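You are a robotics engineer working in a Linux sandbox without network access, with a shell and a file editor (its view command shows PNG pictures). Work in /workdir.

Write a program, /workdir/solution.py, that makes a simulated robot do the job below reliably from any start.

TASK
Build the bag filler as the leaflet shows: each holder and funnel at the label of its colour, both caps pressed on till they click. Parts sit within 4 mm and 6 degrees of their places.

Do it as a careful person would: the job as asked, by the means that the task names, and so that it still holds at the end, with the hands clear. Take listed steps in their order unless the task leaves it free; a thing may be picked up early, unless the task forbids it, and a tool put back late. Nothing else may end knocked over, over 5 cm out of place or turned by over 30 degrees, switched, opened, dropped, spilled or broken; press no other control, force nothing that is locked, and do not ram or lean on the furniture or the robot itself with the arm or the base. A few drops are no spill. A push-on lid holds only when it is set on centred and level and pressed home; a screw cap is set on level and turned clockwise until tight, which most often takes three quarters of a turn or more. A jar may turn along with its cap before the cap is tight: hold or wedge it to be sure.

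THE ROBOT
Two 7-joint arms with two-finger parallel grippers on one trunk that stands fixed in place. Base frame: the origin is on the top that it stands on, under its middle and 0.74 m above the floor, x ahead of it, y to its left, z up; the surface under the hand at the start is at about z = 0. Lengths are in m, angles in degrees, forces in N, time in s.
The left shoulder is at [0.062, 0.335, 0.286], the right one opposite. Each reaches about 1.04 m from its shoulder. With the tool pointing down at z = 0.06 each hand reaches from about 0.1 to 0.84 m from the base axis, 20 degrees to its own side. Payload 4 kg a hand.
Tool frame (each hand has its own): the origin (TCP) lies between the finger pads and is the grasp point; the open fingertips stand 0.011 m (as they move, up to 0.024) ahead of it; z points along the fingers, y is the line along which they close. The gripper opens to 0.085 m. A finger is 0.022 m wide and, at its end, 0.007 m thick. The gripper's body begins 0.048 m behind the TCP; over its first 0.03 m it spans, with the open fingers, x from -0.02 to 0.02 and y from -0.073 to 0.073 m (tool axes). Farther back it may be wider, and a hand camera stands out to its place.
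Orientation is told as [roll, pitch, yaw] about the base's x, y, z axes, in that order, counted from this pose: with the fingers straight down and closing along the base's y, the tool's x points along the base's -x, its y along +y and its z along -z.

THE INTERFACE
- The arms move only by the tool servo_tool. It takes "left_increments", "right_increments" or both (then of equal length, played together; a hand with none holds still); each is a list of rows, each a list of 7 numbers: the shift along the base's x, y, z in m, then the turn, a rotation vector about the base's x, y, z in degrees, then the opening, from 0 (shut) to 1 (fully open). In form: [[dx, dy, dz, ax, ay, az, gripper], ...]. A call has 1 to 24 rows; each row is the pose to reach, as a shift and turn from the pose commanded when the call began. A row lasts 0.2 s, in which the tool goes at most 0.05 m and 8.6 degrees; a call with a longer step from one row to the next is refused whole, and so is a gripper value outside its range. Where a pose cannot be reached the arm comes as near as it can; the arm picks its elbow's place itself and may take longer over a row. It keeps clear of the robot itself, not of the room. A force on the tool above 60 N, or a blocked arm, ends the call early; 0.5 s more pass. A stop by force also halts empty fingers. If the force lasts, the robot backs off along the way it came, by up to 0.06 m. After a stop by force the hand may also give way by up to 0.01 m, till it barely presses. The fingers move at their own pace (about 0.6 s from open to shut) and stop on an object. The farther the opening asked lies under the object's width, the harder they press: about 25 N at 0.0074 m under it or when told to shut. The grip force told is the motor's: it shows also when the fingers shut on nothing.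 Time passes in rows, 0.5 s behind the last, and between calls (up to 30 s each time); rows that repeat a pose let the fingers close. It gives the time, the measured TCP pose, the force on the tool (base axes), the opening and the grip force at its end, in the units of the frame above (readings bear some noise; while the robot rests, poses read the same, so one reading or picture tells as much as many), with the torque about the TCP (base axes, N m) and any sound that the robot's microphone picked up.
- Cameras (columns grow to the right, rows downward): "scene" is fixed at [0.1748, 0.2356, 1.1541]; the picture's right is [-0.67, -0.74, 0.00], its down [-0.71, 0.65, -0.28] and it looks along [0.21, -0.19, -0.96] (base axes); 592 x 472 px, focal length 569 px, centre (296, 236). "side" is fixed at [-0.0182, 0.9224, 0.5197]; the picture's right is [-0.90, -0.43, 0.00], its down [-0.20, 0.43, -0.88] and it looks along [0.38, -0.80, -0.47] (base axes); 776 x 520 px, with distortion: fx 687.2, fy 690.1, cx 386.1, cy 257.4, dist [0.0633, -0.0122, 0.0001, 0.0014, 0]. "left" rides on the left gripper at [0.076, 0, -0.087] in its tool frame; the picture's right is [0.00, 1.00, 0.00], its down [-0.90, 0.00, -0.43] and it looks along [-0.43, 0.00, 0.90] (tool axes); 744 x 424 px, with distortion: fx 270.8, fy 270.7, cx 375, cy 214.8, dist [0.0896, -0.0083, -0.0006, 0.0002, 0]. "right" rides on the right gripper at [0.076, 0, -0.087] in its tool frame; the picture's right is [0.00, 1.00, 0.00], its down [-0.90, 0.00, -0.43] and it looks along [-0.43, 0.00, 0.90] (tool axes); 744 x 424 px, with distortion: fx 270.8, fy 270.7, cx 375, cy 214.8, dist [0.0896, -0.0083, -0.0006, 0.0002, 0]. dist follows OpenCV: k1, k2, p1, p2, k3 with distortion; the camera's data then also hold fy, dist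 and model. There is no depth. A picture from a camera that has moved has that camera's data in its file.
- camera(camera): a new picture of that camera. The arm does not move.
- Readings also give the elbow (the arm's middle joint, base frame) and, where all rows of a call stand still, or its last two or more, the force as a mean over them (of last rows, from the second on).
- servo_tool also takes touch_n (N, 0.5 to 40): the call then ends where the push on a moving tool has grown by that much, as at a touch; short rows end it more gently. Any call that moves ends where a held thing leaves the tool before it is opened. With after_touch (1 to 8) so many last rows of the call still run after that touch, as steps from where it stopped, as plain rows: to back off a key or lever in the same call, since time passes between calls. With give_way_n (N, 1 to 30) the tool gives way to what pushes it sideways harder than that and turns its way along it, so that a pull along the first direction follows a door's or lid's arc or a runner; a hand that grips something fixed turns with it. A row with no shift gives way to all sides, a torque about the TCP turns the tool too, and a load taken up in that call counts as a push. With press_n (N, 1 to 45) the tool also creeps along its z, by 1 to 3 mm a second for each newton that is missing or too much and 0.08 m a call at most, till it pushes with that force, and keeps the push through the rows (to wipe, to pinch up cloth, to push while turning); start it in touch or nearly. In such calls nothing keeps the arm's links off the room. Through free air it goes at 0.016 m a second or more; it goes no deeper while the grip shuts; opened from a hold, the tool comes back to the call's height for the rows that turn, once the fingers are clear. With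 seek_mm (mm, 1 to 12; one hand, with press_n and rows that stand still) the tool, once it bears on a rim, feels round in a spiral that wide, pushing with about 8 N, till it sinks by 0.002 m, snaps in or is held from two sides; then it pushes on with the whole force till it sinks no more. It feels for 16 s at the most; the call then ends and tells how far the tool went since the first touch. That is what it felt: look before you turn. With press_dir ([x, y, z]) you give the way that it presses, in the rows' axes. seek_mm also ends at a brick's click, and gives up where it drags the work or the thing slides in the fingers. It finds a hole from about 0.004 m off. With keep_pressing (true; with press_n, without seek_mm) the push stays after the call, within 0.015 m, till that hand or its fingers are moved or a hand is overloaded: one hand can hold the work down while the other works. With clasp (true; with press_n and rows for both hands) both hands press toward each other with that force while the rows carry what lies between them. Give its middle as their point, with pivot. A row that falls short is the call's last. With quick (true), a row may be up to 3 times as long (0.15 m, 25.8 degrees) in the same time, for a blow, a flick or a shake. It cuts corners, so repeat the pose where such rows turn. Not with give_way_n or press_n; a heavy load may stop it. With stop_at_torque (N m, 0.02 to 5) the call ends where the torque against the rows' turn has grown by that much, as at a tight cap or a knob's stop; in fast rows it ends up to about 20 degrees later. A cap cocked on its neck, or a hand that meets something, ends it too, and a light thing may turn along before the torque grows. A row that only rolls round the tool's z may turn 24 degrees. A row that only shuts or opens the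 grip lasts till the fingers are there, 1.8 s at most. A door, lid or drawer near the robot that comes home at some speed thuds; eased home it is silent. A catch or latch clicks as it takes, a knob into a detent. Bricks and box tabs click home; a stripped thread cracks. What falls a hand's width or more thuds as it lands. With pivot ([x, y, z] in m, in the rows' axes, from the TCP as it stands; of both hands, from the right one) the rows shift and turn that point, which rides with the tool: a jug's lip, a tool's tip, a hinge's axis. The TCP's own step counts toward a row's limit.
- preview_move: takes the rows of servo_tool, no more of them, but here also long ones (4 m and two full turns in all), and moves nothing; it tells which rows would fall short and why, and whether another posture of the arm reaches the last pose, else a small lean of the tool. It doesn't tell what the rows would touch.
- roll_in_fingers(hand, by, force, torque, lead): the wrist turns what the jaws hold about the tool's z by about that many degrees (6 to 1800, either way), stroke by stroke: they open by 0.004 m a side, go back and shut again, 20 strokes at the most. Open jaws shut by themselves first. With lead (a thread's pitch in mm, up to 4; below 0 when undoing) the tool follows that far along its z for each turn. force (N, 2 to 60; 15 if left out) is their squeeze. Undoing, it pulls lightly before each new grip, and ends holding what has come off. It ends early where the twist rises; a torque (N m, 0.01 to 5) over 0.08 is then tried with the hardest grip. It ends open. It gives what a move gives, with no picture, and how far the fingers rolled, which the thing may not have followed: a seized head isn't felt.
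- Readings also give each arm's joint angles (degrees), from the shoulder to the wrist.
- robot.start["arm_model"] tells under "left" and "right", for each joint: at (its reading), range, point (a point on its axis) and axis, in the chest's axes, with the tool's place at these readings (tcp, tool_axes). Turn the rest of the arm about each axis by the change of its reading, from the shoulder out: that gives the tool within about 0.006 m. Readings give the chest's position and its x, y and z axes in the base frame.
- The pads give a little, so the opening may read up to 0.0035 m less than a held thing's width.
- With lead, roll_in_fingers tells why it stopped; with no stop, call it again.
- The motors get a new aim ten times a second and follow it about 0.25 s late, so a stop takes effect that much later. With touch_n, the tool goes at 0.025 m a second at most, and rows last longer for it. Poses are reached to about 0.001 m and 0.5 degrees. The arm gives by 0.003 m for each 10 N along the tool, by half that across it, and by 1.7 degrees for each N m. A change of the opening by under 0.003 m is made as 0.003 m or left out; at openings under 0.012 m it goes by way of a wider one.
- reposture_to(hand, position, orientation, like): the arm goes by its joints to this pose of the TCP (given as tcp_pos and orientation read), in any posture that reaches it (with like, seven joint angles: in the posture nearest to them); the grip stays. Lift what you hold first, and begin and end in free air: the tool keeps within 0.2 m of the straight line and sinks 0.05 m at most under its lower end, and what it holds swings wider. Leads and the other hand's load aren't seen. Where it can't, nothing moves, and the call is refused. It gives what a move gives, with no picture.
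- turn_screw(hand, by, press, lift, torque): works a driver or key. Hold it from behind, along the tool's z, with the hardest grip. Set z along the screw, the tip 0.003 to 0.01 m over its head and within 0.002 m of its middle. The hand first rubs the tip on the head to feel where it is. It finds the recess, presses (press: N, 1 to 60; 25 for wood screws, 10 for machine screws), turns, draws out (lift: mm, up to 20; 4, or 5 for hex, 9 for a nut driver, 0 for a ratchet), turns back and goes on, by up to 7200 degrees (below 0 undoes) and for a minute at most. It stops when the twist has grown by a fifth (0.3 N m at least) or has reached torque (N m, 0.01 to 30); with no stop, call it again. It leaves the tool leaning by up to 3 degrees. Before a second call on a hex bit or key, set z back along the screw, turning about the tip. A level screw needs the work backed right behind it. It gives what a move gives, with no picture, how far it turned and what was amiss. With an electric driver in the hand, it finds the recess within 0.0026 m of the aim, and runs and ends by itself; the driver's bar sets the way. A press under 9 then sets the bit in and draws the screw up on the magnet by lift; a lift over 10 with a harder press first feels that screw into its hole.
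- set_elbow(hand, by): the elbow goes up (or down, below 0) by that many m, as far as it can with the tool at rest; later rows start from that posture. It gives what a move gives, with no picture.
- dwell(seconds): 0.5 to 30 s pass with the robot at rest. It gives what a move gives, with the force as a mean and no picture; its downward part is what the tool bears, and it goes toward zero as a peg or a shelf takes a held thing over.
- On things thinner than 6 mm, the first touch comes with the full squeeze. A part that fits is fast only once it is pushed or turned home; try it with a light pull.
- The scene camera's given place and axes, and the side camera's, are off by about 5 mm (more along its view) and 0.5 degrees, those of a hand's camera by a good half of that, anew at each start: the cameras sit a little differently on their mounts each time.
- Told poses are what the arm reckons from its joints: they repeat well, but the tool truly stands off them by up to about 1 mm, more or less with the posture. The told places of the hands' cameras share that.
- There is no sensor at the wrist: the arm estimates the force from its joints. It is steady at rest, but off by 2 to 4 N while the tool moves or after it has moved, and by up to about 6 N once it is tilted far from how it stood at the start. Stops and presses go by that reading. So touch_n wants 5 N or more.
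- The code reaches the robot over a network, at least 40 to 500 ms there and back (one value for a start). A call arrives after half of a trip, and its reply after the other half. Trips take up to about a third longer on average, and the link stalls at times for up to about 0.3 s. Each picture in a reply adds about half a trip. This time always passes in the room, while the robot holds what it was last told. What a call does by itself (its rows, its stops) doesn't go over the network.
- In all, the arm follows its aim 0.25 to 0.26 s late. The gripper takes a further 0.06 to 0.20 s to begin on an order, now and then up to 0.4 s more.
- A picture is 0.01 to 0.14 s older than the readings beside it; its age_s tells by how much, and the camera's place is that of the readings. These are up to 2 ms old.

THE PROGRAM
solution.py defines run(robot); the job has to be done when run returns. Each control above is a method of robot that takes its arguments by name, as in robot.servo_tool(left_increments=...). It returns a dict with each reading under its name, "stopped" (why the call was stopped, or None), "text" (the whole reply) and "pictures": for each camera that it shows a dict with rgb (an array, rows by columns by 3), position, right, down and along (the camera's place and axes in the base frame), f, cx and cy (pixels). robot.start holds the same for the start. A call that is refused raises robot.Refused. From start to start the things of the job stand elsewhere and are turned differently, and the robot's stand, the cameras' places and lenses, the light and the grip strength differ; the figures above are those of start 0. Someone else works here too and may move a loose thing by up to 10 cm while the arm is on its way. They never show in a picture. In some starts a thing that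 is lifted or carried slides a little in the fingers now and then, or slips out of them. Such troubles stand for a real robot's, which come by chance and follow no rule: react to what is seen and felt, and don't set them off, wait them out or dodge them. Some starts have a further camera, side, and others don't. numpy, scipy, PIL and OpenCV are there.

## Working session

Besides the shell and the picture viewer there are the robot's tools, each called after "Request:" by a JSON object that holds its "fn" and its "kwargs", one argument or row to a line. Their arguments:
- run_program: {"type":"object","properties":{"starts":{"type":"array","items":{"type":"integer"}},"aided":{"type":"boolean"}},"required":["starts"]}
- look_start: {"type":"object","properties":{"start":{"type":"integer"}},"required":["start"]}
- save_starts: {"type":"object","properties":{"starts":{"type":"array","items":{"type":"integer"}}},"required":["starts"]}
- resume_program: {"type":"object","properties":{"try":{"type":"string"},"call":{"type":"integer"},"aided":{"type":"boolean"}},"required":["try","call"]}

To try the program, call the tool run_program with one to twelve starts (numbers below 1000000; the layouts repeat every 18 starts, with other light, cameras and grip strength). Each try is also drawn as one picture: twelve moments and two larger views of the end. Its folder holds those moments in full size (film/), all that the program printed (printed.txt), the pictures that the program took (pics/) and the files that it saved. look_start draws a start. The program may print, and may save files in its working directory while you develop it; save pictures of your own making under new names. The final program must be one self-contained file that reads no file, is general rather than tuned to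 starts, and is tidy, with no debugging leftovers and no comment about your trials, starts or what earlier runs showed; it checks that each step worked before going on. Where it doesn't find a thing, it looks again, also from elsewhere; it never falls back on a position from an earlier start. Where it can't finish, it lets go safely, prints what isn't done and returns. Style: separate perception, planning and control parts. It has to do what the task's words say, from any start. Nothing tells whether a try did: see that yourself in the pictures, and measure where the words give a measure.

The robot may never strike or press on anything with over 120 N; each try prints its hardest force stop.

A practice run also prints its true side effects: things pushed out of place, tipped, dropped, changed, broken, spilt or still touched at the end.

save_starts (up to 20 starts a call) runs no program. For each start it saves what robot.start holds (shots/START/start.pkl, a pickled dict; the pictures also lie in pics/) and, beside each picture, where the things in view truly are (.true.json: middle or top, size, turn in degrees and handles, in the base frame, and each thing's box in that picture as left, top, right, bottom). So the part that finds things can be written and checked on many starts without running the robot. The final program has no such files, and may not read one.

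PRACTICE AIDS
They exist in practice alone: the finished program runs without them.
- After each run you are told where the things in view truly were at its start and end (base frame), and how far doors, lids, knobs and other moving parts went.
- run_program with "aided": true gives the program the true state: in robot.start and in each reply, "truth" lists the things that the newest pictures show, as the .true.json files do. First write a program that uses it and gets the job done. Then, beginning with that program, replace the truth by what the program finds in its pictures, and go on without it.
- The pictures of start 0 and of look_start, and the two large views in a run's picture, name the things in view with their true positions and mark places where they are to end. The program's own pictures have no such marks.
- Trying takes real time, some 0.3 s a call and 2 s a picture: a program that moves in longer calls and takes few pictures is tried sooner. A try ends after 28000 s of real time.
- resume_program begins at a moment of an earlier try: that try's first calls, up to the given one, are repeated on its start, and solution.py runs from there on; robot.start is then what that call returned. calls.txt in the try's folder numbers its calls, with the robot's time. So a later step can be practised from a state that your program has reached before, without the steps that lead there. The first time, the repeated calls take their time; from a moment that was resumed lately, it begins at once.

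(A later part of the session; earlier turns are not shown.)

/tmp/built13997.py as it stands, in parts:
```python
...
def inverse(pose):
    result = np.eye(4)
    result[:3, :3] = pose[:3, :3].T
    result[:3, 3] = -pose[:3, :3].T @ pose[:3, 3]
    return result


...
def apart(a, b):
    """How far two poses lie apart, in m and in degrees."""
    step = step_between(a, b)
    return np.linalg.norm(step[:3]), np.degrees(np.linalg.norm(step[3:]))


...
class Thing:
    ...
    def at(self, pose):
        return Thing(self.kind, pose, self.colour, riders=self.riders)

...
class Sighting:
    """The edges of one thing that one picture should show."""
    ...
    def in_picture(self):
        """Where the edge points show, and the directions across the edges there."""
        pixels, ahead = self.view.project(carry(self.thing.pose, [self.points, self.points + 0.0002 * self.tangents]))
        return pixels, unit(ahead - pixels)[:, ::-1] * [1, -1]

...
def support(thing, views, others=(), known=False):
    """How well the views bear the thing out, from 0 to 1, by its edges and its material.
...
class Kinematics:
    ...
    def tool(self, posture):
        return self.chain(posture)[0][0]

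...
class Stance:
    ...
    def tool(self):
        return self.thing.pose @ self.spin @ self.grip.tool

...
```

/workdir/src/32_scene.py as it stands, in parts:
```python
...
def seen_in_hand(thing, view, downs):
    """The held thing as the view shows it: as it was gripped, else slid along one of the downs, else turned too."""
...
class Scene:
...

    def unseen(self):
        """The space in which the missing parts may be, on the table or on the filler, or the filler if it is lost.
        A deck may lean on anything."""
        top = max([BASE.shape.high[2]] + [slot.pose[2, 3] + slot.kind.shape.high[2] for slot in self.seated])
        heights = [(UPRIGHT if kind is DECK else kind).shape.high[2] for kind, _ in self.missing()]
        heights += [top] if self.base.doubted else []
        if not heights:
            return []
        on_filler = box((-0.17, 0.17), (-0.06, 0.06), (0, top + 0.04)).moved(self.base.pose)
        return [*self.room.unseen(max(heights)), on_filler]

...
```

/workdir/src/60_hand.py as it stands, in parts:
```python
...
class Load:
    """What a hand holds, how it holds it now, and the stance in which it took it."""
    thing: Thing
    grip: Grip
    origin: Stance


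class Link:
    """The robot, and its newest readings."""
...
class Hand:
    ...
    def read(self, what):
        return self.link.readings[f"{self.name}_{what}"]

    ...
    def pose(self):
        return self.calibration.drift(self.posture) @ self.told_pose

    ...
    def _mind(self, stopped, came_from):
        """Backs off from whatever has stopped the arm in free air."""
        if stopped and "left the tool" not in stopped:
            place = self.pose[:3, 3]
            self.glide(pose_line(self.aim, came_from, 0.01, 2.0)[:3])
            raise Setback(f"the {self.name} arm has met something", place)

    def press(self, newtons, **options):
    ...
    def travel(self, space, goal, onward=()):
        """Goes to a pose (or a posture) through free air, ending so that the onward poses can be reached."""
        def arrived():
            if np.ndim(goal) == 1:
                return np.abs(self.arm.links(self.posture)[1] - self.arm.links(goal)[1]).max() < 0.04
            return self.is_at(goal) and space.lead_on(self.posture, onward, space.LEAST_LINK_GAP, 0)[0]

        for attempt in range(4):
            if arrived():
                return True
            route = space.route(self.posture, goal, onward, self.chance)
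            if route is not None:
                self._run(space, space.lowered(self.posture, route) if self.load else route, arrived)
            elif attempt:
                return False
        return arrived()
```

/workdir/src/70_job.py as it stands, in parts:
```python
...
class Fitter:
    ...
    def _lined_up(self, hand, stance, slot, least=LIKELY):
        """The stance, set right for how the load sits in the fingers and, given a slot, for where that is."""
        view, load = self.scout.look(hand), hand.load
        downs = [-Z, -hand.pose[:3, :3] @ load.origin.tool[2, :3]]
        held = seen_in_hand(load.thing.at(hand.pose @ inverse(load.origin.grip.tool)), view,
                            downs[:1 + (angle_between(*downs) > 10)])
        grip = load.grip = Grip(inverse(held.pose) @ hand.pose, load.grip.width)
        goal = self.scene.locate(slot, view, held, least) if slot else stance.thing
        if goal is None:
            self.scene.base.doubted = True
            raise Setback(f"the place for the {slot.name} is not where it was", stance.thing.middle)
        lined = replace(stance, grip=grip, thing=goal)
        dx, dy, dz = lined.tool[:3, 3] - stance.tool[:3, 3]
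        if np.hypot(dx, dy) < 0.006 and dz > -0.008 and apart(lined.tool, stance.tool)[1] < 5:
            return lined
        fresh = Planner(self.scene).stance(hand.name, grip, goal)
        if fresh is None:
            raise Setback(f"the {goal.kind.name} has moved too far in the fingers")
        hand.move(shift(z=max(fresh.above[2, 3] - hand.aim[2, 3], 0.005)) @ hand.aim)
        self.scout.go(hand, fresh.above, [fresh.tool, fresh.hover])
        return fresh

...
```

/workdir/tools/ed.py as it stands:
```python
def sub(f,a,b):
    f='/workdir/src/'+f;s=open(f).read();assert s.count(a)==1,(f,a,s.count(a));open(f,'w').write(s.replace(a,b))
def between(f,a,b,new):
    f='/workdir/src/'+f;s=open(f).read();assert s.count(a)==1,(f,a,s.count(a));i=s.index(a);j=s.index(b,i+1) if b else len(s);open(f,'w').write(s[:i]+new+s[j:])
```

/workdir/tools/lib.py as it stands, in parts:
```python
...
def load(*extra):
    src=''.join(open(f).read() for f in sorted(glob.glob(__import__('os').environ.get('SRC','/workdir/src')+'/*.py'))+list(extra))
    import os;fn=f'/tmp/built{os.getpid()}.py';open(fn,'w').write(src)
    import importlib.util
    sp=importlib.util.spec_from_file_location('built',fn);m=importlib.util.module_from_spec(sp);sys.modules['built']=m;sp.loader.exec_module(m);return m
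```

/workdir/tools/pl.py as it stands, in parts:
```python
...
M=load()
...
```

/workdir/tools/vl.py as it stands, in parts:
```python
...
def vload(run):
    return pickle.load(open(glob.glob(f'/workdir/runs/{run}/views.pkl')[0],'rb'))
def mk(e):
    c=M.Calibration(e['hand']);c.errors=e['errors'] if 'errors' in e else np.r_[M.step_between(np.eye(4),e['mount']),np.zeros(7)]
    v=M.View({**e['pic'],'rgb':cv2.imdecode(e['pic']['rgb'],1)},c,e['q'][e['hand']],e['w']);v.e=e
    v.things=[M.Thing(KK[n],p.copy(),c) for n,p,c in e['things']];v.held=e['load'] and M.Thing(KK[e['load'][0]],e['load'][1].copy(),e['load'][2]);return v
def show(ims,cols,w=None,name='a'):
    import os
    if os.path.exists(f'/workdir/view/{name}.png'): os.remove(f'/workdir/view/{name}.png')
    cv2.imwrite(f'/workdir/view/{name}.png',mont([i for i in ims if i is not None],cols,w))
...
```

```bash
cd /workdir; awk '/HOOK belief shifted 13/{f=1} f' runs/040_start55/log.txt | cut -c1-200 | tail -42 | head -36; echo; echo ==== 52; awk '/HOOK belief shifted 7/{f=1} f' runs/040_start52/log.txt | grep -v "^   [0-9]* \(servo\|repos\|LOOK\).*w [0-9.]*  *$\|lowered\|LOOK" | cut -c1-250 | head -120
```

```text
   770 servo r 4 {'touch_n': 12.0} t1724 [494.6, -321.7, 96.5] F [0.6, 0.0, -1.7] w 17.6  
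   771 servo r 3  t1726 [494.8, -323.1, 134.2] F [-0.6, 1.0, -1.9] w 17.6  
      lowered mean z 213 -> 213 16 16
   772 servo r 24  t1732 [435.7, 29.5, 242.9] F [0.2, 1.9, -1.3] w 17.6  
   773 servo r 10  t1735 [331.5, 131.0, 285.2] F [1.4, 0.9, -0.7] w 17.6  
   774 LOOK r view 163 _lined_up
      inhand stopper 0.74 moved [0.1, -0.2, 0.1] 0.0 
      followed base 0.19 moved [-4.9, 6.0, -0.0] 0.0 
      followed funnel 0.0 moved [1.5, -4.8, 0.0] 0.0 
SETBACK the place for the stopper of the green funnel is not where it was
   775 servo r 8 {'touch_n': 12.0} t1740 [331.3, 130.8, 315.3] F [0.6, 0.7, -1.1] w 17.6  
TIGHT link gap -4 right [72.7, 48.1, 42.3, 38.9, -26.1, 114.2, 18.4] from [73.9, 48.0, 41.0, 45.1, -24.7, 108.5, 19.1]
      lowered mean z 222 -> 181 35 46
   776 servo r 24  t1746 [404.4, -71.9, 139.7] F [0.9, 0.9, -0.4] w 17.6  
   777 servo r 21  t1751 [494.9, -322.4, 134.0] F [1.2, 1.3, -1.2] w 17.6  
   778 LOOK r view 164 _lined_up
      inhand stopper 0.71 moved [-0.2, -0.4, 0.2] 0.0 
   779 servo r 4 {'touch_n': 12.0} t1754 [494.8, -322.6, 89.3] F [-0.2, -0.3, -1.7] w 17.6  
   780 servo r 9 {'touch_n': 6.0} t1756 [496.0, -322.4, 84.1] F [1.1, -0.3, 0.1] w 17.6 TOUCH 
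   781 servo r 2  t1758 [496.0, -322.4, 84.0] F [1.2, -0.1, -0.2] w 37.4  
   782 servo r 6 {'touch_n': 12.0} t1760 [500.5, -322.8, 103.7] F [1.3, 0.9, -2.4] w 37.4  
   783 servo r 4  t1761 [514.1, -323.0, 151.3] F [0.1, 0.6, -0.7] w 37.4  
   784 LOOK r view 165 put
      followed stopper 0.72 moved [0.1, 0.0, -0.0] 0.1 
   785 servo r 3  t1763 [516.9, -325.9, 197.8] F [2.3, 0.3, -1.3] w 37.4  
   786 repos r 0  t1764 [518.0, -325.7, 197.9] F [0.5, -0.5, 0.6] w 37.4  
   787 servo r 3  t1765 [514.1, -323.1, 261.3] F [0.2, 0.2, -0.3] w 37.4  
SETBACK the right arm found no way back
SETBACK the right arm found no way back
SETBACK the right arm found no way back
SETBACK the right arm found no way back
SETBACK the right arm found no way back
SETBACK the right arm found no way back
SETBACK the right arm found no way back
SETBACK the right arm found no way back
SETBACK the right arm found no way back

==== 52
HOOK belief shifted 7 (0.03, 0.06)
PLAN call 464 black cap [0.259 0.614 0.018] -> second cap left grip 0 tilts 0/0 cpu 1 MB 373 real 609
      followed cap 0.71 moved [0.3, -0.0, -0.0] 0.0 
      followed cap 0.7 moved [-0.1, -0.6, -0.1] 0.0 
      inhand cap 0.68 moved [0.1, -0.1, -0.1] 0.0 
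      followed base 0.25 moved [6.0, 2.2, -0.1] 0.1 
SETBACK the place for the second cap is not where it was
   481 servo l 24  t1133 [389.3, 198.7, 158.5] F [0.2, 2.5, 5.5] w 22.8 the force on the tool passed its limit at 89 N (the readings are from after the stop) 
SWUNG 196 mm left [-26.2, 50.5, -84.1, 111.2, 51.1, 75.1, -48.4] pred [-53.0, 53.0, -72.0, 121.0, 61.0, 64.0, -60.0] from [-10.0, 50.6, -84.7, 102.1, 49.2, 82.2, -44.3]
SETBACK the left arm has met something
   483 servo l 24  t1138 [414.6, 249.1, 159.7] F [-1.0, -0.4, 5.1] w 22.8 the force on the tool passed its limit at 79 N (the readings are from after the stop) {'heard': 'pop'}
SWUNG 238 mm left [-35.8, 48.9, -82.9, 111.4, 51.0, 72.1, -51.0] pred [-68.0, 52.0, -70.0, 119.0, 60.0, 60.0, -61.0] from [-22.2, 49.4, -84.3, 107.6, 48.5, 78.8, -46.5]
SETBACK the left arm has met something
   486 servo l 24  t1144 [403.8, 243.5, 158.1] F [-0.4, 1.3, 3.8] w 22.8 the force on the tool passed its limit at 80 N (the readings are from after the stop) 
SWUNG 265 mm left [-34.3, 48.2, -83.2, 113.2, 51.4, 72.0, -52.4] pred [-80.0, 47.0, -71.0, 130.0, 61.0, 53.0, -66.0] from [-32.4, 47.9, -84.5, 108.4, 48.0, 76.8, -47.6]
SETBACK the left arm has met something
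   488 servo l 24  t1147 [404.1, 243.8, 158.1] F [1.3, 1.5, 3.8] w 22.8 the force on the tool passed its limit at 97 N (the readings are from after the stop) 
SWUNG 264 mm left [-34.5, 47.9, -83.2, 113.6, 51.7, 71.5, -53.2] pred [-79.0, 47.0, -71.0, 130.0, 61.0, 53.0, -67.0] from [-32.5, 47.9, -84.5, 108.6, 48.1, 76.6, -47.7]
SETBACK the left arm has met something
   491 servo l 24  t1154 [399.3, 252.3, 158.0] F [-0.3, 0.6, 3.1] w 22.8 the force on the tool passed its limit at 76 N (the readings are from after the stop) 
SWUNG 192 mm left [-37.2, 47.6, -83.6, 114.4, 50.5, 70.5, -52.4] pred [-68.0, 47.0, -71.0, 131.0, 61.0, 53.0, -67.0] from [-33.3, 45.4, -86.6, 105.5, 44.8, 80.0, -45.3]
SETBACK the left arm has met something
   493 servo l 24  t1157 [398.8, 255.9, 157.9] F [0.0, 1.0, 4.9] w 22.8 the force on the tool passed its limit at 85 N (the readings are from after the stop) 
SWUNG 263 mm left [-38.6, 47.1, -84.0, 115.5, 50.9, 69.1, -52.9] pred [-83.0, 46.0, -69.0, 129.0, 60.0, 52.0, -66.0] from [-34.4, 46.5, -84.5, 109.4, 47.0, 76.0, -48.1]
SETBACK the left arm has met something
   496 servo l 24  t1164 [395.7, 265.3, 157.9] F [2.0, 0.9, 4.1] w 22.8 the force on the tool passed its limit at 79 N (the readings are from after the stop) 
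SWUNG 205 mm left [-40.2, 46.3, -83.5, 115.9, 49.9, 68.6, -52.8] pred [-74.0, 47.0, -71.0, 131.0, 61.0, 52.0, -67.0] from [-36.9, 44.9, -87.6, 107.9, 44.9, 78.2, -46.9]
SETBACK the left arm has met something
   498 servo l 24  t1168 [392.5, 266.7, 157.9] F [-0.4, 0.9, 6.2] w 22.8 the force on the tool passed its limit at 70 N (the readings are from after the stop) 
SWUNG 262 mm left [-40.9, 45.4, -83.3, 116.8, 49.6, 67.4, -52.4] pred [-85.0, 45.0, -69.0, 129.0, 59.0, 51.0, -64.0] from [-37.8, 45.5, -84.6, 111.7, 46.6, 73.6, -48.8]
SETBACK the left arm has met something
   501 servo l 24  t1174 [390.0, 278.8, 157.6] F [-2.4, 1.3, 6.1] w 22.8 the force on the tool passed its limit at 86 N (the readings are from after the stop) 
SWUNG 208 mm left [-43.9, 45.3, -83.5, 117.2, 48.6, 66.8, -52.2] pred [-78.0, 45.0, -69.0, 130.0, 59.0, 51.0, -65.0] from [-39.0, 43.0, -86.9, 108.2, 43.1, 77.5, -46.2]
SETBACK the left arm has met something
   503 servo l 24  t1177 [392.2, 279.3, 157.5] F [-0.2, 1.4, 5.0] w 22.8 the force on the tool passed its limit at 83 N (the readings are from after the stop) 
SWUNG 275 mm left [-44.0, 45.0, -83.0, 117.0, 48.4, 66.3, -52.6] pred [-89.0, 45.0, -66.0, 127.0, 58.0, 50.0, -63.0] from [-40.4, 44.1, -83.7, 113.0, 45.9, 71.7, -49.6]
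SETBACK the left arm has met something
      inhand cap 0.74 moved [-0.7, -1.1, 1.0] 0.0 
   510 servo l 9 {'touch_n': 6.0} t1195 [259.6, 614.3, 32.0] F [0.7, 0.6, 2.7] w 22.8 TOUCH 
      followed cap 0.7 moved [0.9, 1.1, -0.0] 0.0 
      followed base 0.13 moved [-3.4, 3.0, -0.0] 0.2 
BASE moved 0.0 mm 0.0 deg doubted True 3 views  cpu 2
REVISE 3 views cpu 2 gone [] new [] missing []
BASE moved 67.8 mm 0.4 deg doubted False 21 views  cpu 7
REVISE 21 views cpu 8 gone [] new [] missing []
PLAN call 567 black cap [0.26  0.614 0.017] -> second cap left grip 0 tilts 0/0 cpu 0 MB 393 real 747
      followed cap 0.77 moved [0.3, -0.2, -0.0] 0.0 
      followed cap 0.67 moved [-0.5, -0.2, -0.1] 0.0 
SWUNG 52 mm left [-99.6, -3.8, -96.1, 127.3, -1.1, 41.2, -40.9] pred [-67.0, 3.0, -71.0, 127.0, 10.0, 42.0, -55.0] from [-89.0, 1.9, -88.8, 127.4, 6.9, 41.2, -49.7]
      inhand cap 0.79 moved [-1.5, -1.7, -1.9] 2.2 
      followed base 0.71 moved [0.1, -0.2, 0.1] 0.1 
      inhand cap 0.6 moved [-0.4, -0.5, 0.4] 0.0 
      followed base 0.73 moved [0.4, 0.2, 0.1] 0.1 
   586 servo l 13 {'touch_n': 6.0} t1344 [286.7, 31.2, 162.4] F [0.6, 0.5, 1.9] w 22.8 TOUCH 
      followed cap 0.57 moved [1.3, -0.2, -0.3] 0.6 
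   597 servo l 9 {'touch_n': 6.0} t1362 [287.9, 29.5, 178.4] F [0.2, -0.4, 2.4] w 0.0 TOUCH 
   598 servo l 10 {'press_n': 24, 'press_dir': [0, 0, -1]} t1365 [288.5, 29.0, 177.1] F [-2.8, 2.1, 22.5] w 0.0  {'heard': 'snap'}
BASE moved 0.0 mm 0.0 deg doubted False 4 views  cpu 1
REVISE 4 views cpu 2 gone [] new [] missing []
REVIEW cap 0.8/0 sup 0.70 
REVIEW cap 5.5/3 sup 0.87 
PLAN call 619 green funnel [ 0.427 -0.102  0.05 ] -> green funnel right grip 0 tilts 0/0 cpu 0 MB 393 real 809
      followed funnel 0.67 moved [-0.4, -0.5, 0.0] 0.0 
      followed funnel 0.72 moved [-0.1, -0.1, 0.1] 0.1 
      inhand funnel 0.73 moved [-0.3, 0.0, 0.1] 0.1 
      followed base 0.71 moved [-0.1, 0.1, 0.0] 0.1 
      inhand funnel 0.68 moved [-0.1, 0.0, 0.0] 0.1 
      followed base 0.66 moved [0.1, 0.1, 0.1] 0.0 
   635 servo r 8 {'touch_n': 6.0} t1446 [316.5, 80.7, 174.1] F [0.2, 0.9, -0.3] w 58.8 TOUCH 
      followed funnel 0.82 moved [0.4, 0.7, 0.3] 0.1 
PLAN call 639 red funnel [ 0.358 -0.208  0.05 ] -> red funnel left grip 0 tilts 0/0 cpu 1 MB 393 real 840
      followed funnel 0.62 moved [0.5, 0.2, -0.0] 0.0 
      followed funnel 0.66 moved [-0.4, 0.2, 0.0] 0.1 
      inhand funnel 0.68 moved [-0.3, -0.0, 0.2] 0.0 
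      followed base 0.64 moved [0.1, -0.1, 0.0] 0.1 
      inhand funnel 0.68 moved [-0.3, 0.1, 0.2] 0.1 
      followed base 0.65 moved [0.0, 0.1, 0.0] 0.1 
   669 servo l 9 {'touch_n': 6.0} t1520 [400.3, 217.3, 174.2] F [0.3, -0.2, 1.5] w 58.8 TOUCH 
      followed funnel 0.66 moved [0.8, -0.6, -0.1] 0.3 
HOOK belief shifted 10 (0.08, 0)
PLAN call 673 yellow funnel [ 0.437 -0.303  0.05 ] -> yellow funnel right grip 0 tilts 0/0 cpu 0 MB 393 real 887
      followed funnel 0.75 moved [-0.3, -0.1, 0.0] 0.1 
      followed funnel 0.72 moved [-0.1, 0.1, 0.2] 0.1 
      inhand funnel 0.45 moved [0.1, 0.4, -0.2] 0.0 
      followed base 0.29 moved [2.9, -1.8, -0.0] 0.1 
SETBACK the place for the yellow funnel is not where it was
      inhand funnel 0.17 moved [1.0, 0.0, -0.5] 0.0 
   705 servo r 9 {'touch_n': 6.0} t1596 [435.2, -303.2, 89.0] F [-1.8, 2.7, -0.8] w 58.0 TOUCH 
      followed funnel 0.0 moved [2.9, 6.3, -0.0] 0.0 
BASE moved 0.0 mm 0.0 deg doubted False 3 views  cpu 1
      followed holder 0.47 moved [-0.6, 0.1, 0.0] 0.4 
      followed holder 0.47 moved [-0.1, 0.7, 0.0] 0.3 
      followed holder 0.16 moved [1.9, 0.6, 0.0] 1.5 
      followed upright 0.0 moved [-2.0, 2.0, -0.0] 0.6 
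      followed cap 0.13 moved [2.7, 3.1, -0.0] 0.0 
      followed cap 0.0 moved [3.0, 2.9, 0.0] 0.0 
      followed funnel 0.02 moved [2.7, -2.8, 0.0] 0.0 
      followed funnel 0.03 moved [-3.3, 3.1, 0.0] 0.1 
REVIEW upright 1.8/4 sup 0.00 
REVIEW funnel 6.2/9 sup 0.03 
REVIEW funnel 9.3/13 sup 0.04 
REVIEW holder 2.4/3 sup 0.10 
REVIEW cap 8.9/21 sup 0.00 
REVISE 3 views cpu 245 gone ['holder', 'upright', 'cap', 'cap', 'funnel', 'funnel'] new [('upright', [0.434, 0.229, 0.022], 0.46, '', np.True_), ('funnel', [0.399, 0.216, 0.132], 0.65, '', True), ('cap', [0.421, -0.286, 0.152], 0.6, '', np.True_), ('
IDENT funnel False 4 views [ 0.437 -0.303  0.05 ] sup 0.00  cpu 9
IDENT upright False 4 views [0.431 0.214 0.018] sup 0.35  cpu 61
IDENT funnel True 4 views [0.399 0.217 0.132] sup 0.67  cpu 2
IDENT cap False 4 views [ 0.433 -0.28   0.018] sup 0.00  cpu 2
SWUNG 43 mm right [-75.2, -13.0, -83.3, 111.9, -16.4, 51.1, -0.4] pred [-74.0, -7.0, -88.0, 112.0, -7.0, 49.0, -11.0] from [-34.9, -2.9, -44.0, 117.6, -6.7, 48.3, 123.1]
IDENT cap False 4 views [ 0.663 -0.046  0.012] sup 0.28  cpu 3
BASE moved 79.5 mm 0.2 deg doubted False 23 views  cpu 2
REVIEW upright 0.1/0 sup 0.53 
REVIEW funnel 8.9/9 sup 0.06 
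REVIEW funnel 0.5/1 sup 0.66 
REVIEW holder 0.5/1 sup 0.69 
REVIEW cap 3.9/3 sup 0.65 
REVISE 23 views cpu 39 gone [] new [('upright', [0.285, 0.03, 0.076], 0.59, '', True), ('funnel', [0.531, -0.415, 0.023], 0.72, '', True), ('funnel', [0.316, 0.08, 0.132], 0.66, '', True), ('holder', [0.316, 0.08, 0.044], 0.69, '', True)] missing []
IDENT upright True 4 views [0.286 0.031 0.078] sup 0.51  cpu 59
IDENT funnel True 4 views [ 0.53  -0.415  0.023] sup 0.72  cpu 3
IDENT funnel True 4 views [0.316 0.081 0.132] sup 0.69  cpu 1
```

```bash
cd /workdir; n=$(grep -n "would not click" runs/040_start55/log.txt | head -1 | cut -d: -f1); sed -n "$((n-32)),$((n+40))p" runs/040_start55/log.txt | cut -c1-200
```

```text
      followed base 0.52 moved [1.3, -1.7, 0.0] 0.6 
   443 servo l 3 {'touch_n': 12.0} t1013 [170.5, 77.7, 177.9] F [0.5, -0.8, -0.2] w 22.3  
   444 LOOK l view 103 _lined_up
      inhand cap 0.67 moved [-0.9, 3.5, -0.3] 1.4 
      followed base 0.65 moved [-0.1, 0.0, 0.1] 0.5 
   445 servo l 2 {'touch_n': 12.0} t1016 [171.9, 73.7, 179.0] F [-0.4, 0.1, 0.9] w 22.3  
   446 servo l 13 {'touch_n': 6.0} t1018 [171.9, 73.9, 170.4] F [-0.5, -0.8, 1.3] w 22.3 TOUCH 
   447 servo l 10 {'press_n': 9, 'press_dir': [0, 0, -1], 'seek_mm': 3} t1035 [171.4, 71.3, 169.7] F [-1.4, 0.9, 8.6] w 22.3  {'the left tool went since the first touch': [0.0, -0.0021, -0.0008]}
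   448 servo l 2  t1036 [171.6, 71.4, 169.8] F [-1.0, -0.5, 0.5] w 22.3  
   449 servo l 4 {'touch_n': 12.0} t1038 [172.0, 71.3, 179.3] F [0.0, -0.4, -0.4] w 22.3  
   450 servo l 2 {'touch_n': 12.0} t1039 [172.5, 74.2, 179.0] F [0.0, -1.3, -0.1] w 22.3  
   451 LOOK l view 104 _lined_up
      inhand cap 0.68 moved [-0.9, 4.5, -1.0] 1.1 
      followed base 0.71 moved [0.0, -0.1, 0.1] 0.1 
   452 servo l 2 {'touch_n': 12.0} t1042 [172.6, 73.4, 180.0] F [0.6, -0.4, -0.4] w 22.3  
   453 servo l 13 {'touch_n': 6.0} t1044 [172.0, 73.5, 169.9] F [0.4, -0.6, 1.0] w 22.3 TOUCH 
   454 servo l 2  t1046 [172.0, 73.5, 169.9] F [0.6, -0.7, 0.6] w 43.2  
   455 servo l 5 {'touch_n': 12.0} t1047 [172.7, 73.6, 190.3] F [1.0, -0.9, -0.5] w 43.2  
   456 servo l 4  t1049 [171.8, 73.6, 239.9] F [0.3, -0.7, -0.1] w 43.2  
TIGHT link gap 1 left [2.1, 44.3, -108.0, 118.2, 42.8, 81.0, -53.4] from [5.2, 46.5, -101.1, 124.1, 48.4, 73.8, -57.1]
   457 LOOK l view 105 confirm
      followed cap 0.47 moved [2.1, -4.7, -0.3] 1.2 
   458 repos l 0  t1051 [173.4, 74.7, 260.4] F [0.3, -1.2, 0.2] w 43.2  
   459 servo l 2  t1052 [173.3, 74.6, 260.3] F [0.4, -1.3, 0.2] w 0.0  
   460 servo l 5  t1054 [172.9, 73.9, 189.8] F [1.2, -0.1, 0.9] w 0.0  
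   461 servo l 9 {'touch_n': 6.0} t1056 [172.9, 73.2, 186.3] F [0.1, 0.7, 1.3] w 0.0 TOUCH 
   462 servo l 10 {'press_n': 24, 'press_dir': [0, 0, -1]} t1058 [172.2, 72.0, 185.7] F [-0.1, 1.7, 23.6] w 0.0  
   463 servo l 4  t1060 [172.8, 73.3, 186.0] F [0.9, -0.2, 7.7] w 0.0  
   464 servo l 10 {'press_n': 40, 'press_dir': [0, 0, -1]} t1062 [172.0, 71.4, 185.2] F [-0.7, 3.3, 41.6] w 0.0  
   465 servo l 6  t1064 [172.5, 73.3, 186.0] F [0.9, -0.7, 10.7] w 0.0  
   466 servo l 5  t1066 [173.1, 76.1, 256.4] F [-0.1, -1.2, 0.6] w 0.0  
   467 servo l 2  t1067 [172.9, 74.2, 260.0] F [0.4, -0.4, -0.3] w 0.0  
SETBACK the cap would not click on
   468 servo l 19  t1072 [189.0, 72.5, 229.5] F [1.9, -0.3, 0.1] w 0.0  
SWUNG 50 mm left [14.6, 59.3, -118.4, 121.4, 54.9, 99.8, 17.4] pred [21.0, 67.0, -125.0, 121.0, 56.0, 110.0, 9.0] from [4.5, 47.3, -112.1, 114.9, 43.0, 88.4, -56.4]
   469 repos l 0  t1073 [188.5, 72.6, 230.0] F [2.4, -1.4, -0.5] w 0.0  
   470 servo l 8  t1076 [193.5, 68.4, 220.4] F [1.1, -1.0, 1.5] w 0.0  
   471 LOOK l view 106 views_from
   472 servo l 12  t1079 [186.5, 85.6, 218.5] F [0.7, -0.7, 1.7] w 0.0  
   473 repos l 0  t1080 [186.2, 85.7, 218.8] F [0.4, -1.0, 1.5] w 0.0  
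   474 servo l 7  t1082 [181.5, 92.8, 219.9] F [0.1, -1.3, 0.0] w 0.0  
   475 repos l 0  t1084 [181.4, 93.4, 220.3] F [1.3, -1.0, 0.3] w 0.0  
   476 servo l 2  t1085 [180.9, 93.8, 220.3] F [0.3, -0.8, 0.6] w 0.0  
   477 LOOK l view 107 views_from
   478 servo l 5  t1087 [172.5, 91.2, 218.5] F [0.5, -1.3, 1.0] w 0.0  
   479 repos l 0  t1088 [172.4, 91.3, 218.7] F [0.6, -0.9, 1.0] w 0.0  
   480 servo l 3  t1089 [169.0, 90.2, 218.7] F [1.0, -0.3, -0.2] w 0.0  
   481 repos l 0  t1090 [169.0, 90.2, 218.6] F [0.4, -0.3, 0.3] w 0.0  
   482 servo l 4  t1092 [163.6, 87.6, 218.5] F [1.2, 0.8, -0.1] w 0.0  
   483 repos l 0  t1093 [164.0, 87.8, 218.6] F [1.4, -0.6, 0.5] w 0.0  
   484 servo l 4  t1094 [158.6, 85.0, 218.7] F [0.3, -0.2, 0.1] w 0.0  
   485 repos l 0  t1096 [158.5, 85.0, 218.6] F [-0.3, -0.3, 0.3] w 0.0  
   486 servo l 4  t1097 [153.4, 81.8, 220.5] F [-0.4, -0.3, 0.6] w 0.0  
   487 LOOK l view 108 views_from
   488 servo l 18  t1102 [162.9, 54.6, 220.7] F [0.6, 0.2, 0.1] w 0.0  
   489 LOOK l view 109 views_from
IDENT cap True 4 views [0.173 0.075 0.15 ] sup 0.65  cpu 5
BASE moved 0.4 mm 0.2 deg doubted False 4 views  cpu 1
      followed holder 0.46 moved [-1.4, -2.9, -0.0] 1.8 
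REVISE 4 views cpu 2 gone [] new [] missing []
PLAN call 489 black cap [0.173 0.075 0.15 ] -> first cap left grip 0 tilts 28/0 cpu 1 MB 374 real 644
   490 servo l 7  t1113 [194.0, 77.6, 267.9] F [0.5, -1.1, 0.2] w 0.0  
   491 repos l 0  t1115 [193.7, 77.4, 267.6] F [0.6, -0.7, 0.8] w 0.0  
   492 servo l 15  t1119 [192.6, 59.3, 260.0] F [-1.0, -0.9, 0.3] w 0.0  
   493 repos l 0  t1121 [191.9, 59.4, 259.5] F [0.4, 0.0, -0.4] w 0.0  
   494 servo l 6  t1123 [199.5, 42.6, 227.4] F [-0.6, 0.3, 0.5] w 0.0  
   495 repos l 0  t1124 [199.6, 42.5, 227.6] F [-0.6, 0.5, -0.1] w 0.0  
   496 servo l 2  t1126 [199.5, 42.5, 227.5] F [-0.5, 0.6, 0.0] w 42.8  
   497 LOOK l view 110 take
      followed cap 0.63 moved [-1.1, 0.9, -0.0] 0.0 
   498 servo l 2  t1127 [197.9, 44.3, 227.4] F [-0.1, 0.5, 0.3] w 42.8  
   499 servo l 16 {'touch_n': 6.0} t1131 [177.5, 69.3, 164.7] F [-1.0, 0.6, 0.8] w 42.8  
   500 LOOK l view 111 _grasp
```

```bash
cd /workdir/tools; export OMP_NUM_THREADS=1; grep -B14 "443 servo" ../runs/040_start55/log.txt | cut -c1-150 | grep -v "repos\|lowered"; cat > t_b.py <<'EOF'
from vl import *
E=vload('040_start55');F=vload('039_start55');ims=[]
for E_,i,first in ((E,102,102),(E,103,102),(E,104,102),(F,139,139),(F,140,139)):
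    v=mk(E_[i]);v0=mk(E_[first]);held=v0.held.at(E_[i]['tool']@M.inverse(E_[first]['tool'])@v0.held.pose)
    s=M.seen_in_hand(held,v,[-M.Z]);print(i,'as gripped %.2f'%M.support(held,[v]),'chosen %.2f'%M.support(s,[v]),np.round(v.tool[:3,:3].T@(s.middle-held.middle)*1e3,1),M.apart(s.pose,held.pose)[1])
    for t,c in ((held,(0,255,0)),(s,(0,0,255))):
        im=v.rgb[...,::-1].copy();im=cv2.resize(im[195:305,325:425],None,fx=4,fy=4,interpolation=cv2.INTER_CUBIC);im=np.clip(im*1.6,0,255).astype(np.uint8)
        for p in (M.Sighting(v,t).in_picture()[0]-[325,195])*4+1.5: cv2.circle(im,tuple(np.round(p).astype(int)),2,c,-1)
        ims.append(im)
show(ims,4)
EOF
python3 t_b.py
```

```text
   433 LOOK l view 101 _grasp
      followed cap 0.6 moved [-0.4, -0.4, -0.0] 0.0 
   434 servo l 2  t992 [226.8, 602.0, 34.9] F [0.4, -0.9, 1.3] w 22.7  
   435 servo l 5 {'touch_n': 12.0} t994 [226.7, 601.8, 47.1] F [-0.2, -0.9, 0.4] w 22.7  
   436 servo l 3  t995 [226.3, 601.2, 74.9] F [0.3, -0.5, 0.2] w 22.7  
   437 servo l 24  t1002 [224.7, 271.4, 85.3] F [-1.0, 0.3, 0.5] w 22.7  
   438 servo l 7  t1004 [173.3, 249.5, 133.2] F [-0.1, -0.9, 0.5] w 22.7  
   441 servo l 7  t1010 [167.6, 83.2, 206.0] F [0.9, -0.7, 0.5] w 22.3  
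   442 LOOK l view 102 _lined_up
      inhand cap 0.74 moved [-0.3, 1.6, 1.1] 0.0 
      followed base 0.52 moved [1.3, -1.7, 0.0] 0.6 
   443 servo l 3 {'touch_n': 12.0} t1013 [170.5, 77.7, 177.9] F [0.5, -0.8, -0.2] w 22.3  
102 as gripped 0.20 chosen 0.74 [-1.6 -0.2 -1.1] 0.009711539578827512
103 as gripped 0.28 chosen 0.67 [-3.6 -0.3  0.3] 1.411692864055674
104 as gripped 0.25 chosen 0.68 [-4.5 -0.6  1.1] 1.0678100126531418
139 as gripped 0.55 chosen 0.86 [-1.1 -0.6  0.7] 3.416517211538004
140 as gripped 0.54 chosen 0.86 [-1.7 -0.8  1.1] 3.2059868737842288
```

View /workdir/view/a.png

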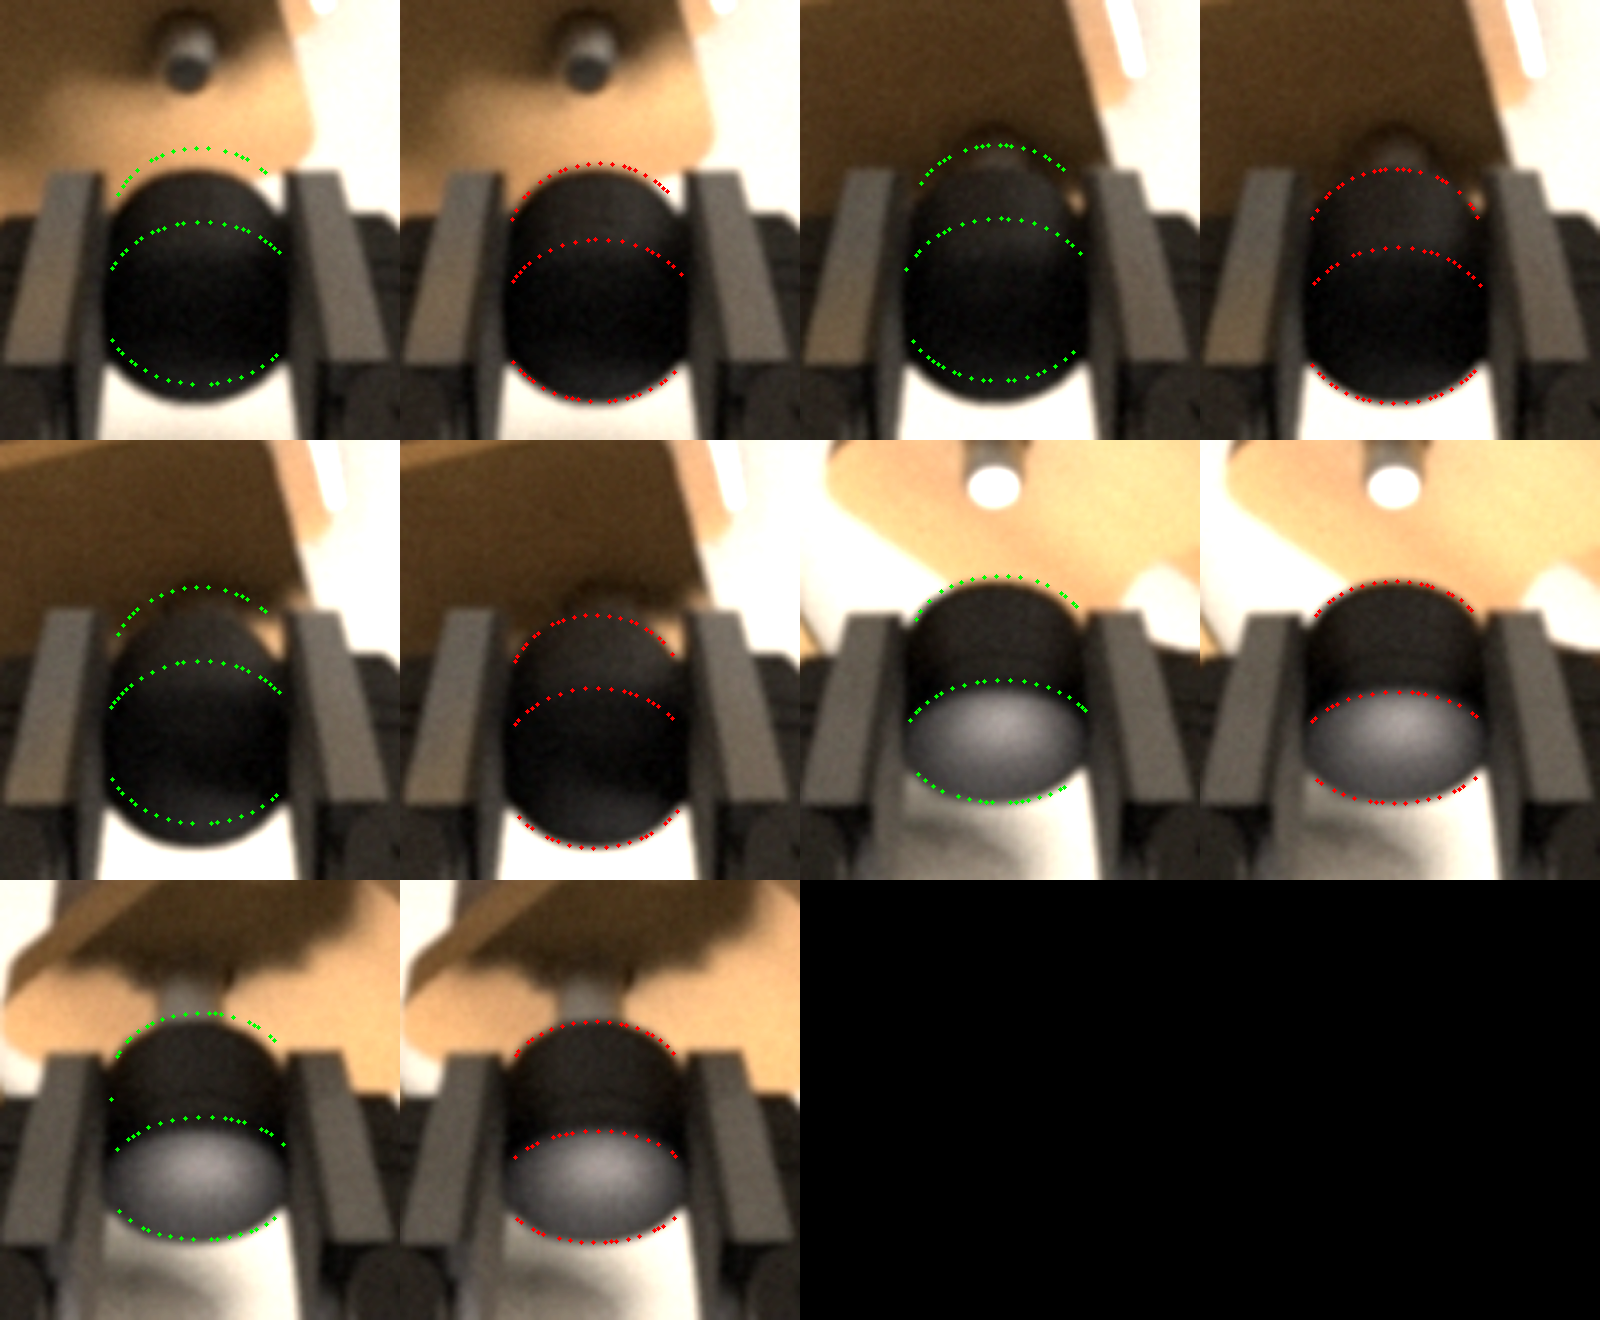

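```bash
cd /workdir; export OMP_NUM_THREADS=1; cat > /tmp/e1.py <<'EOF'
import sys; sys.path.insert(0,'/workdir/tools')
from ed import *
old=open('/tmp/src_036/32_scene.py').read()
between('32_scene.py','    def unseen(self):','        on_filler =',old[old.index('    def unseen(self):'):old.index('        on_filler =')])
sub('70_job.py','''            self.scene.base.doubted = True
''','')
sub('60_hand.py','''    """What a hand holds, how it holds it now, and the stance in which it took it."""
    thing: Thing
    grip: Grip
    origin: Stance
''','''    """What a hand holds, how it holds it now, and the stance in which it took it.
    It is carried low, so as not to fall far, unless the arm has met something with it."""
    thing: Thing
    grip: Grip
    origin: Stance
    low: bool = True
''')
sub('60_hand.py','''            place = self.pose[:3, 3]
''','''            place = self.pose[:3, 3]
            if self.load:
                self.load.low = False
''')
sub('60_hand.py','if self.load else route, arrived)','if self.load and self.load.low else route, arrived)')
EOF
python3 /tmp/e1.py; tools/build.sh final; python3 tools/unused.py; awk 'length>120' solution.py; diff -r /tmp/src_036 src; grep -n "def lowered" -A32 src/40_kin.py
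```

```text
2791 solution.py
unused []
attrs only stored set()
unused local flat_guesses {'score'}
unused local judge {'good'}
diff -r /tmp/src_036/28_find.py src/28_find.py
289a290,295
> def label_points(base, slide=0.0):
>     """For each of the base's labels, points spread over it, or over the place that far along the base."""
>     patch = square_of_shifts(3.5 * X, Y, 0.008, 0.002) + slide * X
>     return carry(base.pose, [label.middle + label.rings[0, 0] * Z + patch for label in LABELS])
> 
> 
292,294c298
<     patch = square_of_shifts(3 * X, Y, 0.008, 0.002)
<     points = carry(base.pose, [label.middle + label.rings[0, 0] * Z + patch for label in LABELS])
<     shares = {}
---
>     points, shares = label_points(base), {}
299a304,313
> 
> 
> def has_slid(base, colours, views, others):
>     """Whether the views show the labels further along the base; its edges hardly tell one station from the next."""
>     places = np.stack([label_points(base, slide) for slide in np.linspace(-0.1, 0.1, 21)], 1)
>     shares = np.zeros(places.shape[1])
>     for view, (colour, points) in itertools.product(views, zip(colours, places.reshape(len(colours), -1, 3))):
>         values = view.material_at(colour, points)[0] * in_sight(points, view, base, others)
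>         shares += values.reshape(len(shares), -1).mean(1)
>     return shares.max() > 1.25 * shares[len(shares) // 2] + 0.15
diff -r /tmp/src_036/32_scene.py src/32_scene.py
104,105c104,105
<         self.room, self.base = room, base
<         self.steps = leaflet_steps(label_colours(base, views)[1])
---
>         self.room, self.base, self.colours = room, base, label_colours(base, views)[1]
>         self.steps = leaflet_steps(self.colours)
183a184,185
>         if has_slid(self.base, self.colours, [view], [*self.things, held]):
>             return None
237,241c239,242
<         The deck comes first: as long as it isn't found, it may be what hides the others."""
<         if self.base.doubted or self.is_gone(self.base, views):
<             base = find_base(views)
<             self.base.doubted = base is None
<             self.move_base((base or self.base).pose)
---
>         The base comes first, then the deck: as long as that isn't found, it may be what hides the others."""
>         self.follow_base(views)
>         if self.base.doubted:
>             return
248a250,259
> 
>     def follow_base(self, views):
>         """Moves the filler to where the views show it better. It is in doubt if they only show that it has left."""
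>         base, others = find_base(views), [*self.fixtures, *self.loose]
>         worth = merit(self.filler.at(base.pose), views, others) if base else 0
>         if worth > 0 and worth > merit(self.filler, views, others):
>             self.move_base(base.pose)
>         views = nearest_views(views, self.base.middle, 4)
>         self.base.doubted = worth <= 0 and (
>             self.is_gone(self.base, views) or has_slid(self.base, self.colours, views, self.things))
diff -r /tmp/src_036/60_hand.py src/60_hand.py
21c21,22
<     """What a hand holds, how it holds it now, and the stance in which it took it."""
---
>     """What a hand holds, how it holds it now, and the stance in which it took it.
>     It is carried low, so as not to fall far, unless the arm has met something with it."""
24a26
>     low: bool = True
118c120
<     def move(self, goal):
---
>     def move(self, goal, **options):
122c124
<             self._mind(self.glide(pose_line(self.aim, goal, 0.02, 4.0)), start)
---
>             self._mind(self.glide(pose_line(self.aim, goal, 0.02, 4.0), **options), start)
131a134,135
>             if self.load:
>                 self.load.low = False
198c202
<                 self._run(space, space.lowered(self.posture, route) if self.load else route, arrived)
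---
>                 self._run(space, space.lowered(self.posture, route) if self.load and self.load.low else route, arrived)
diff -r /tmp/src_036/70_job.py src/70_job.py
114c114,115
<         self.scene.review(views)
---
>         if not self.scene.base.doubted:
>             self.scene.review(views)
267c268
<         hand.move(shift(z=depth + ENTRY_HEIGHT) @ stance.tool)
---
>         hand.move(shift(z=depth + ENTRY_HEIGHT) @ stance.tool, touch_n=2 * TOUCH)
275c276
<             hand.move(shift(z=slot.depth + ENTRY_HEIGHT) @ stance.tool)
---
>             hand.move(shift(z=slot.depth + ENTRY_HEIGHT) @ stance.tool, touch_n=2 * TOUCH)
284c285
<         raise Setback(f"the {slot.name} would not go in")
---
>         raise Setback(f"the {slot.name} would not go in", stance.thing.middle)
314c315
<         return hand.snapped or abs(height) < 0.001
---
>         return hand.snapped or abs(height) < 0.0025
366c367
<             self.checked = not scene.open_slots()
---
>             self.checked = not scene.open_slots() and not scene.base.doubted
295:    def lowered(self, start, route):
296-        """The route with the tool kept as low as there is room for, so that a load has not far to fall."""
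297-        postures = route = np.vstack([start, route])
298-        tools, rooms, free = self.arm.chain(route)[0], np.zeros(len(route)), np.ones(len(route), bool)
299-        free[[0, -1]] = False
300-        for depth in np.arange(0.008, 0.3, 0.008):
301-            postures, reached = self.arm.follow(postures, shift(z=-depth) @ tools, steps=1)
302-            free &= reached & self._free(postures)
303-            rooms[free] = depth - 0.004
304-        gone = np.r_[0, np.cumsum(np.linalg.norm(np.diff(tools[:, :3, 3], axis=0), axis=1))]
305-        drops = (rooms + STEEPEST_SLOPE * np.abs(gone - gone[:, None])).min(1)
306-        for share in (1, 0.8, 0.5):
307-            postures, reached = self.arm.follow(route, np.array([shift(z=-share * drop) for drop in drops]) @ tools)
308-            run = np.vstack([joint_line(a, b, 3.0)[1:] for a, b in itertools.pairwise(postures)])
309-            if reached.all() and self.clear_along(np.vstack([start, run])):
310-                return run
311-        return route[1:]
312-
313-    def safe_drift(self, posture, route):
314-        """How many of the route's tool poses the arm can run through while it picks its elbow itself."""
315-        run = self.arm.track(posture, self.arm.chain(route)[0])
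316-        if not len(run):
317-            return 0
318-        planned = route[:len(run)]
319-        floor = np.minimum(self.link_gaps(planned) - 0.004, self.LEAST_LINK_GAP)
320-        good = (self.link_gaps(run) > floor) & (np.abs(run - planned).max(1) < 32)
321-        rider_floor = np.minimum(self.rider_gaps(planned).min(1), self.gap) - 0.008
322-        good &= self.rider_gaps((run + planned) / 2).min(1) > rider_floor
323-        return len(run) if good.all() else int(np.argmin(good))
324-
325-
326-def in_range(postures, reserve=0):
327-    return ((postures > JOINT_LOW + reserve) & (postures < JOINT_HIGH - reserve)).all(-1)
```

```bash
cd /workdir; cp solution.py /tmp/final_c.py; rm -rf /tmp/src_041; cp -r src /tmp/src_041; tail -12 solution.py; df -h . | tail -1
```

```text
        print(f"Not in place: {', '.join(undone)}." if undone else "The bag filler is built.")


def run(robot):
    job = Job(robot)
    try:
        job.build()
    except Defeat as defeat:
        print(f"Giving up: {defeat}.")
    except (robot.Refused, ArithmeticError, LookupError, ValueError, cv2.error) as error:
        print(f"Giving up after an error: {error!r}.")
    job.finish()
/dev/vda        252G   14G   68G  17% /
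```

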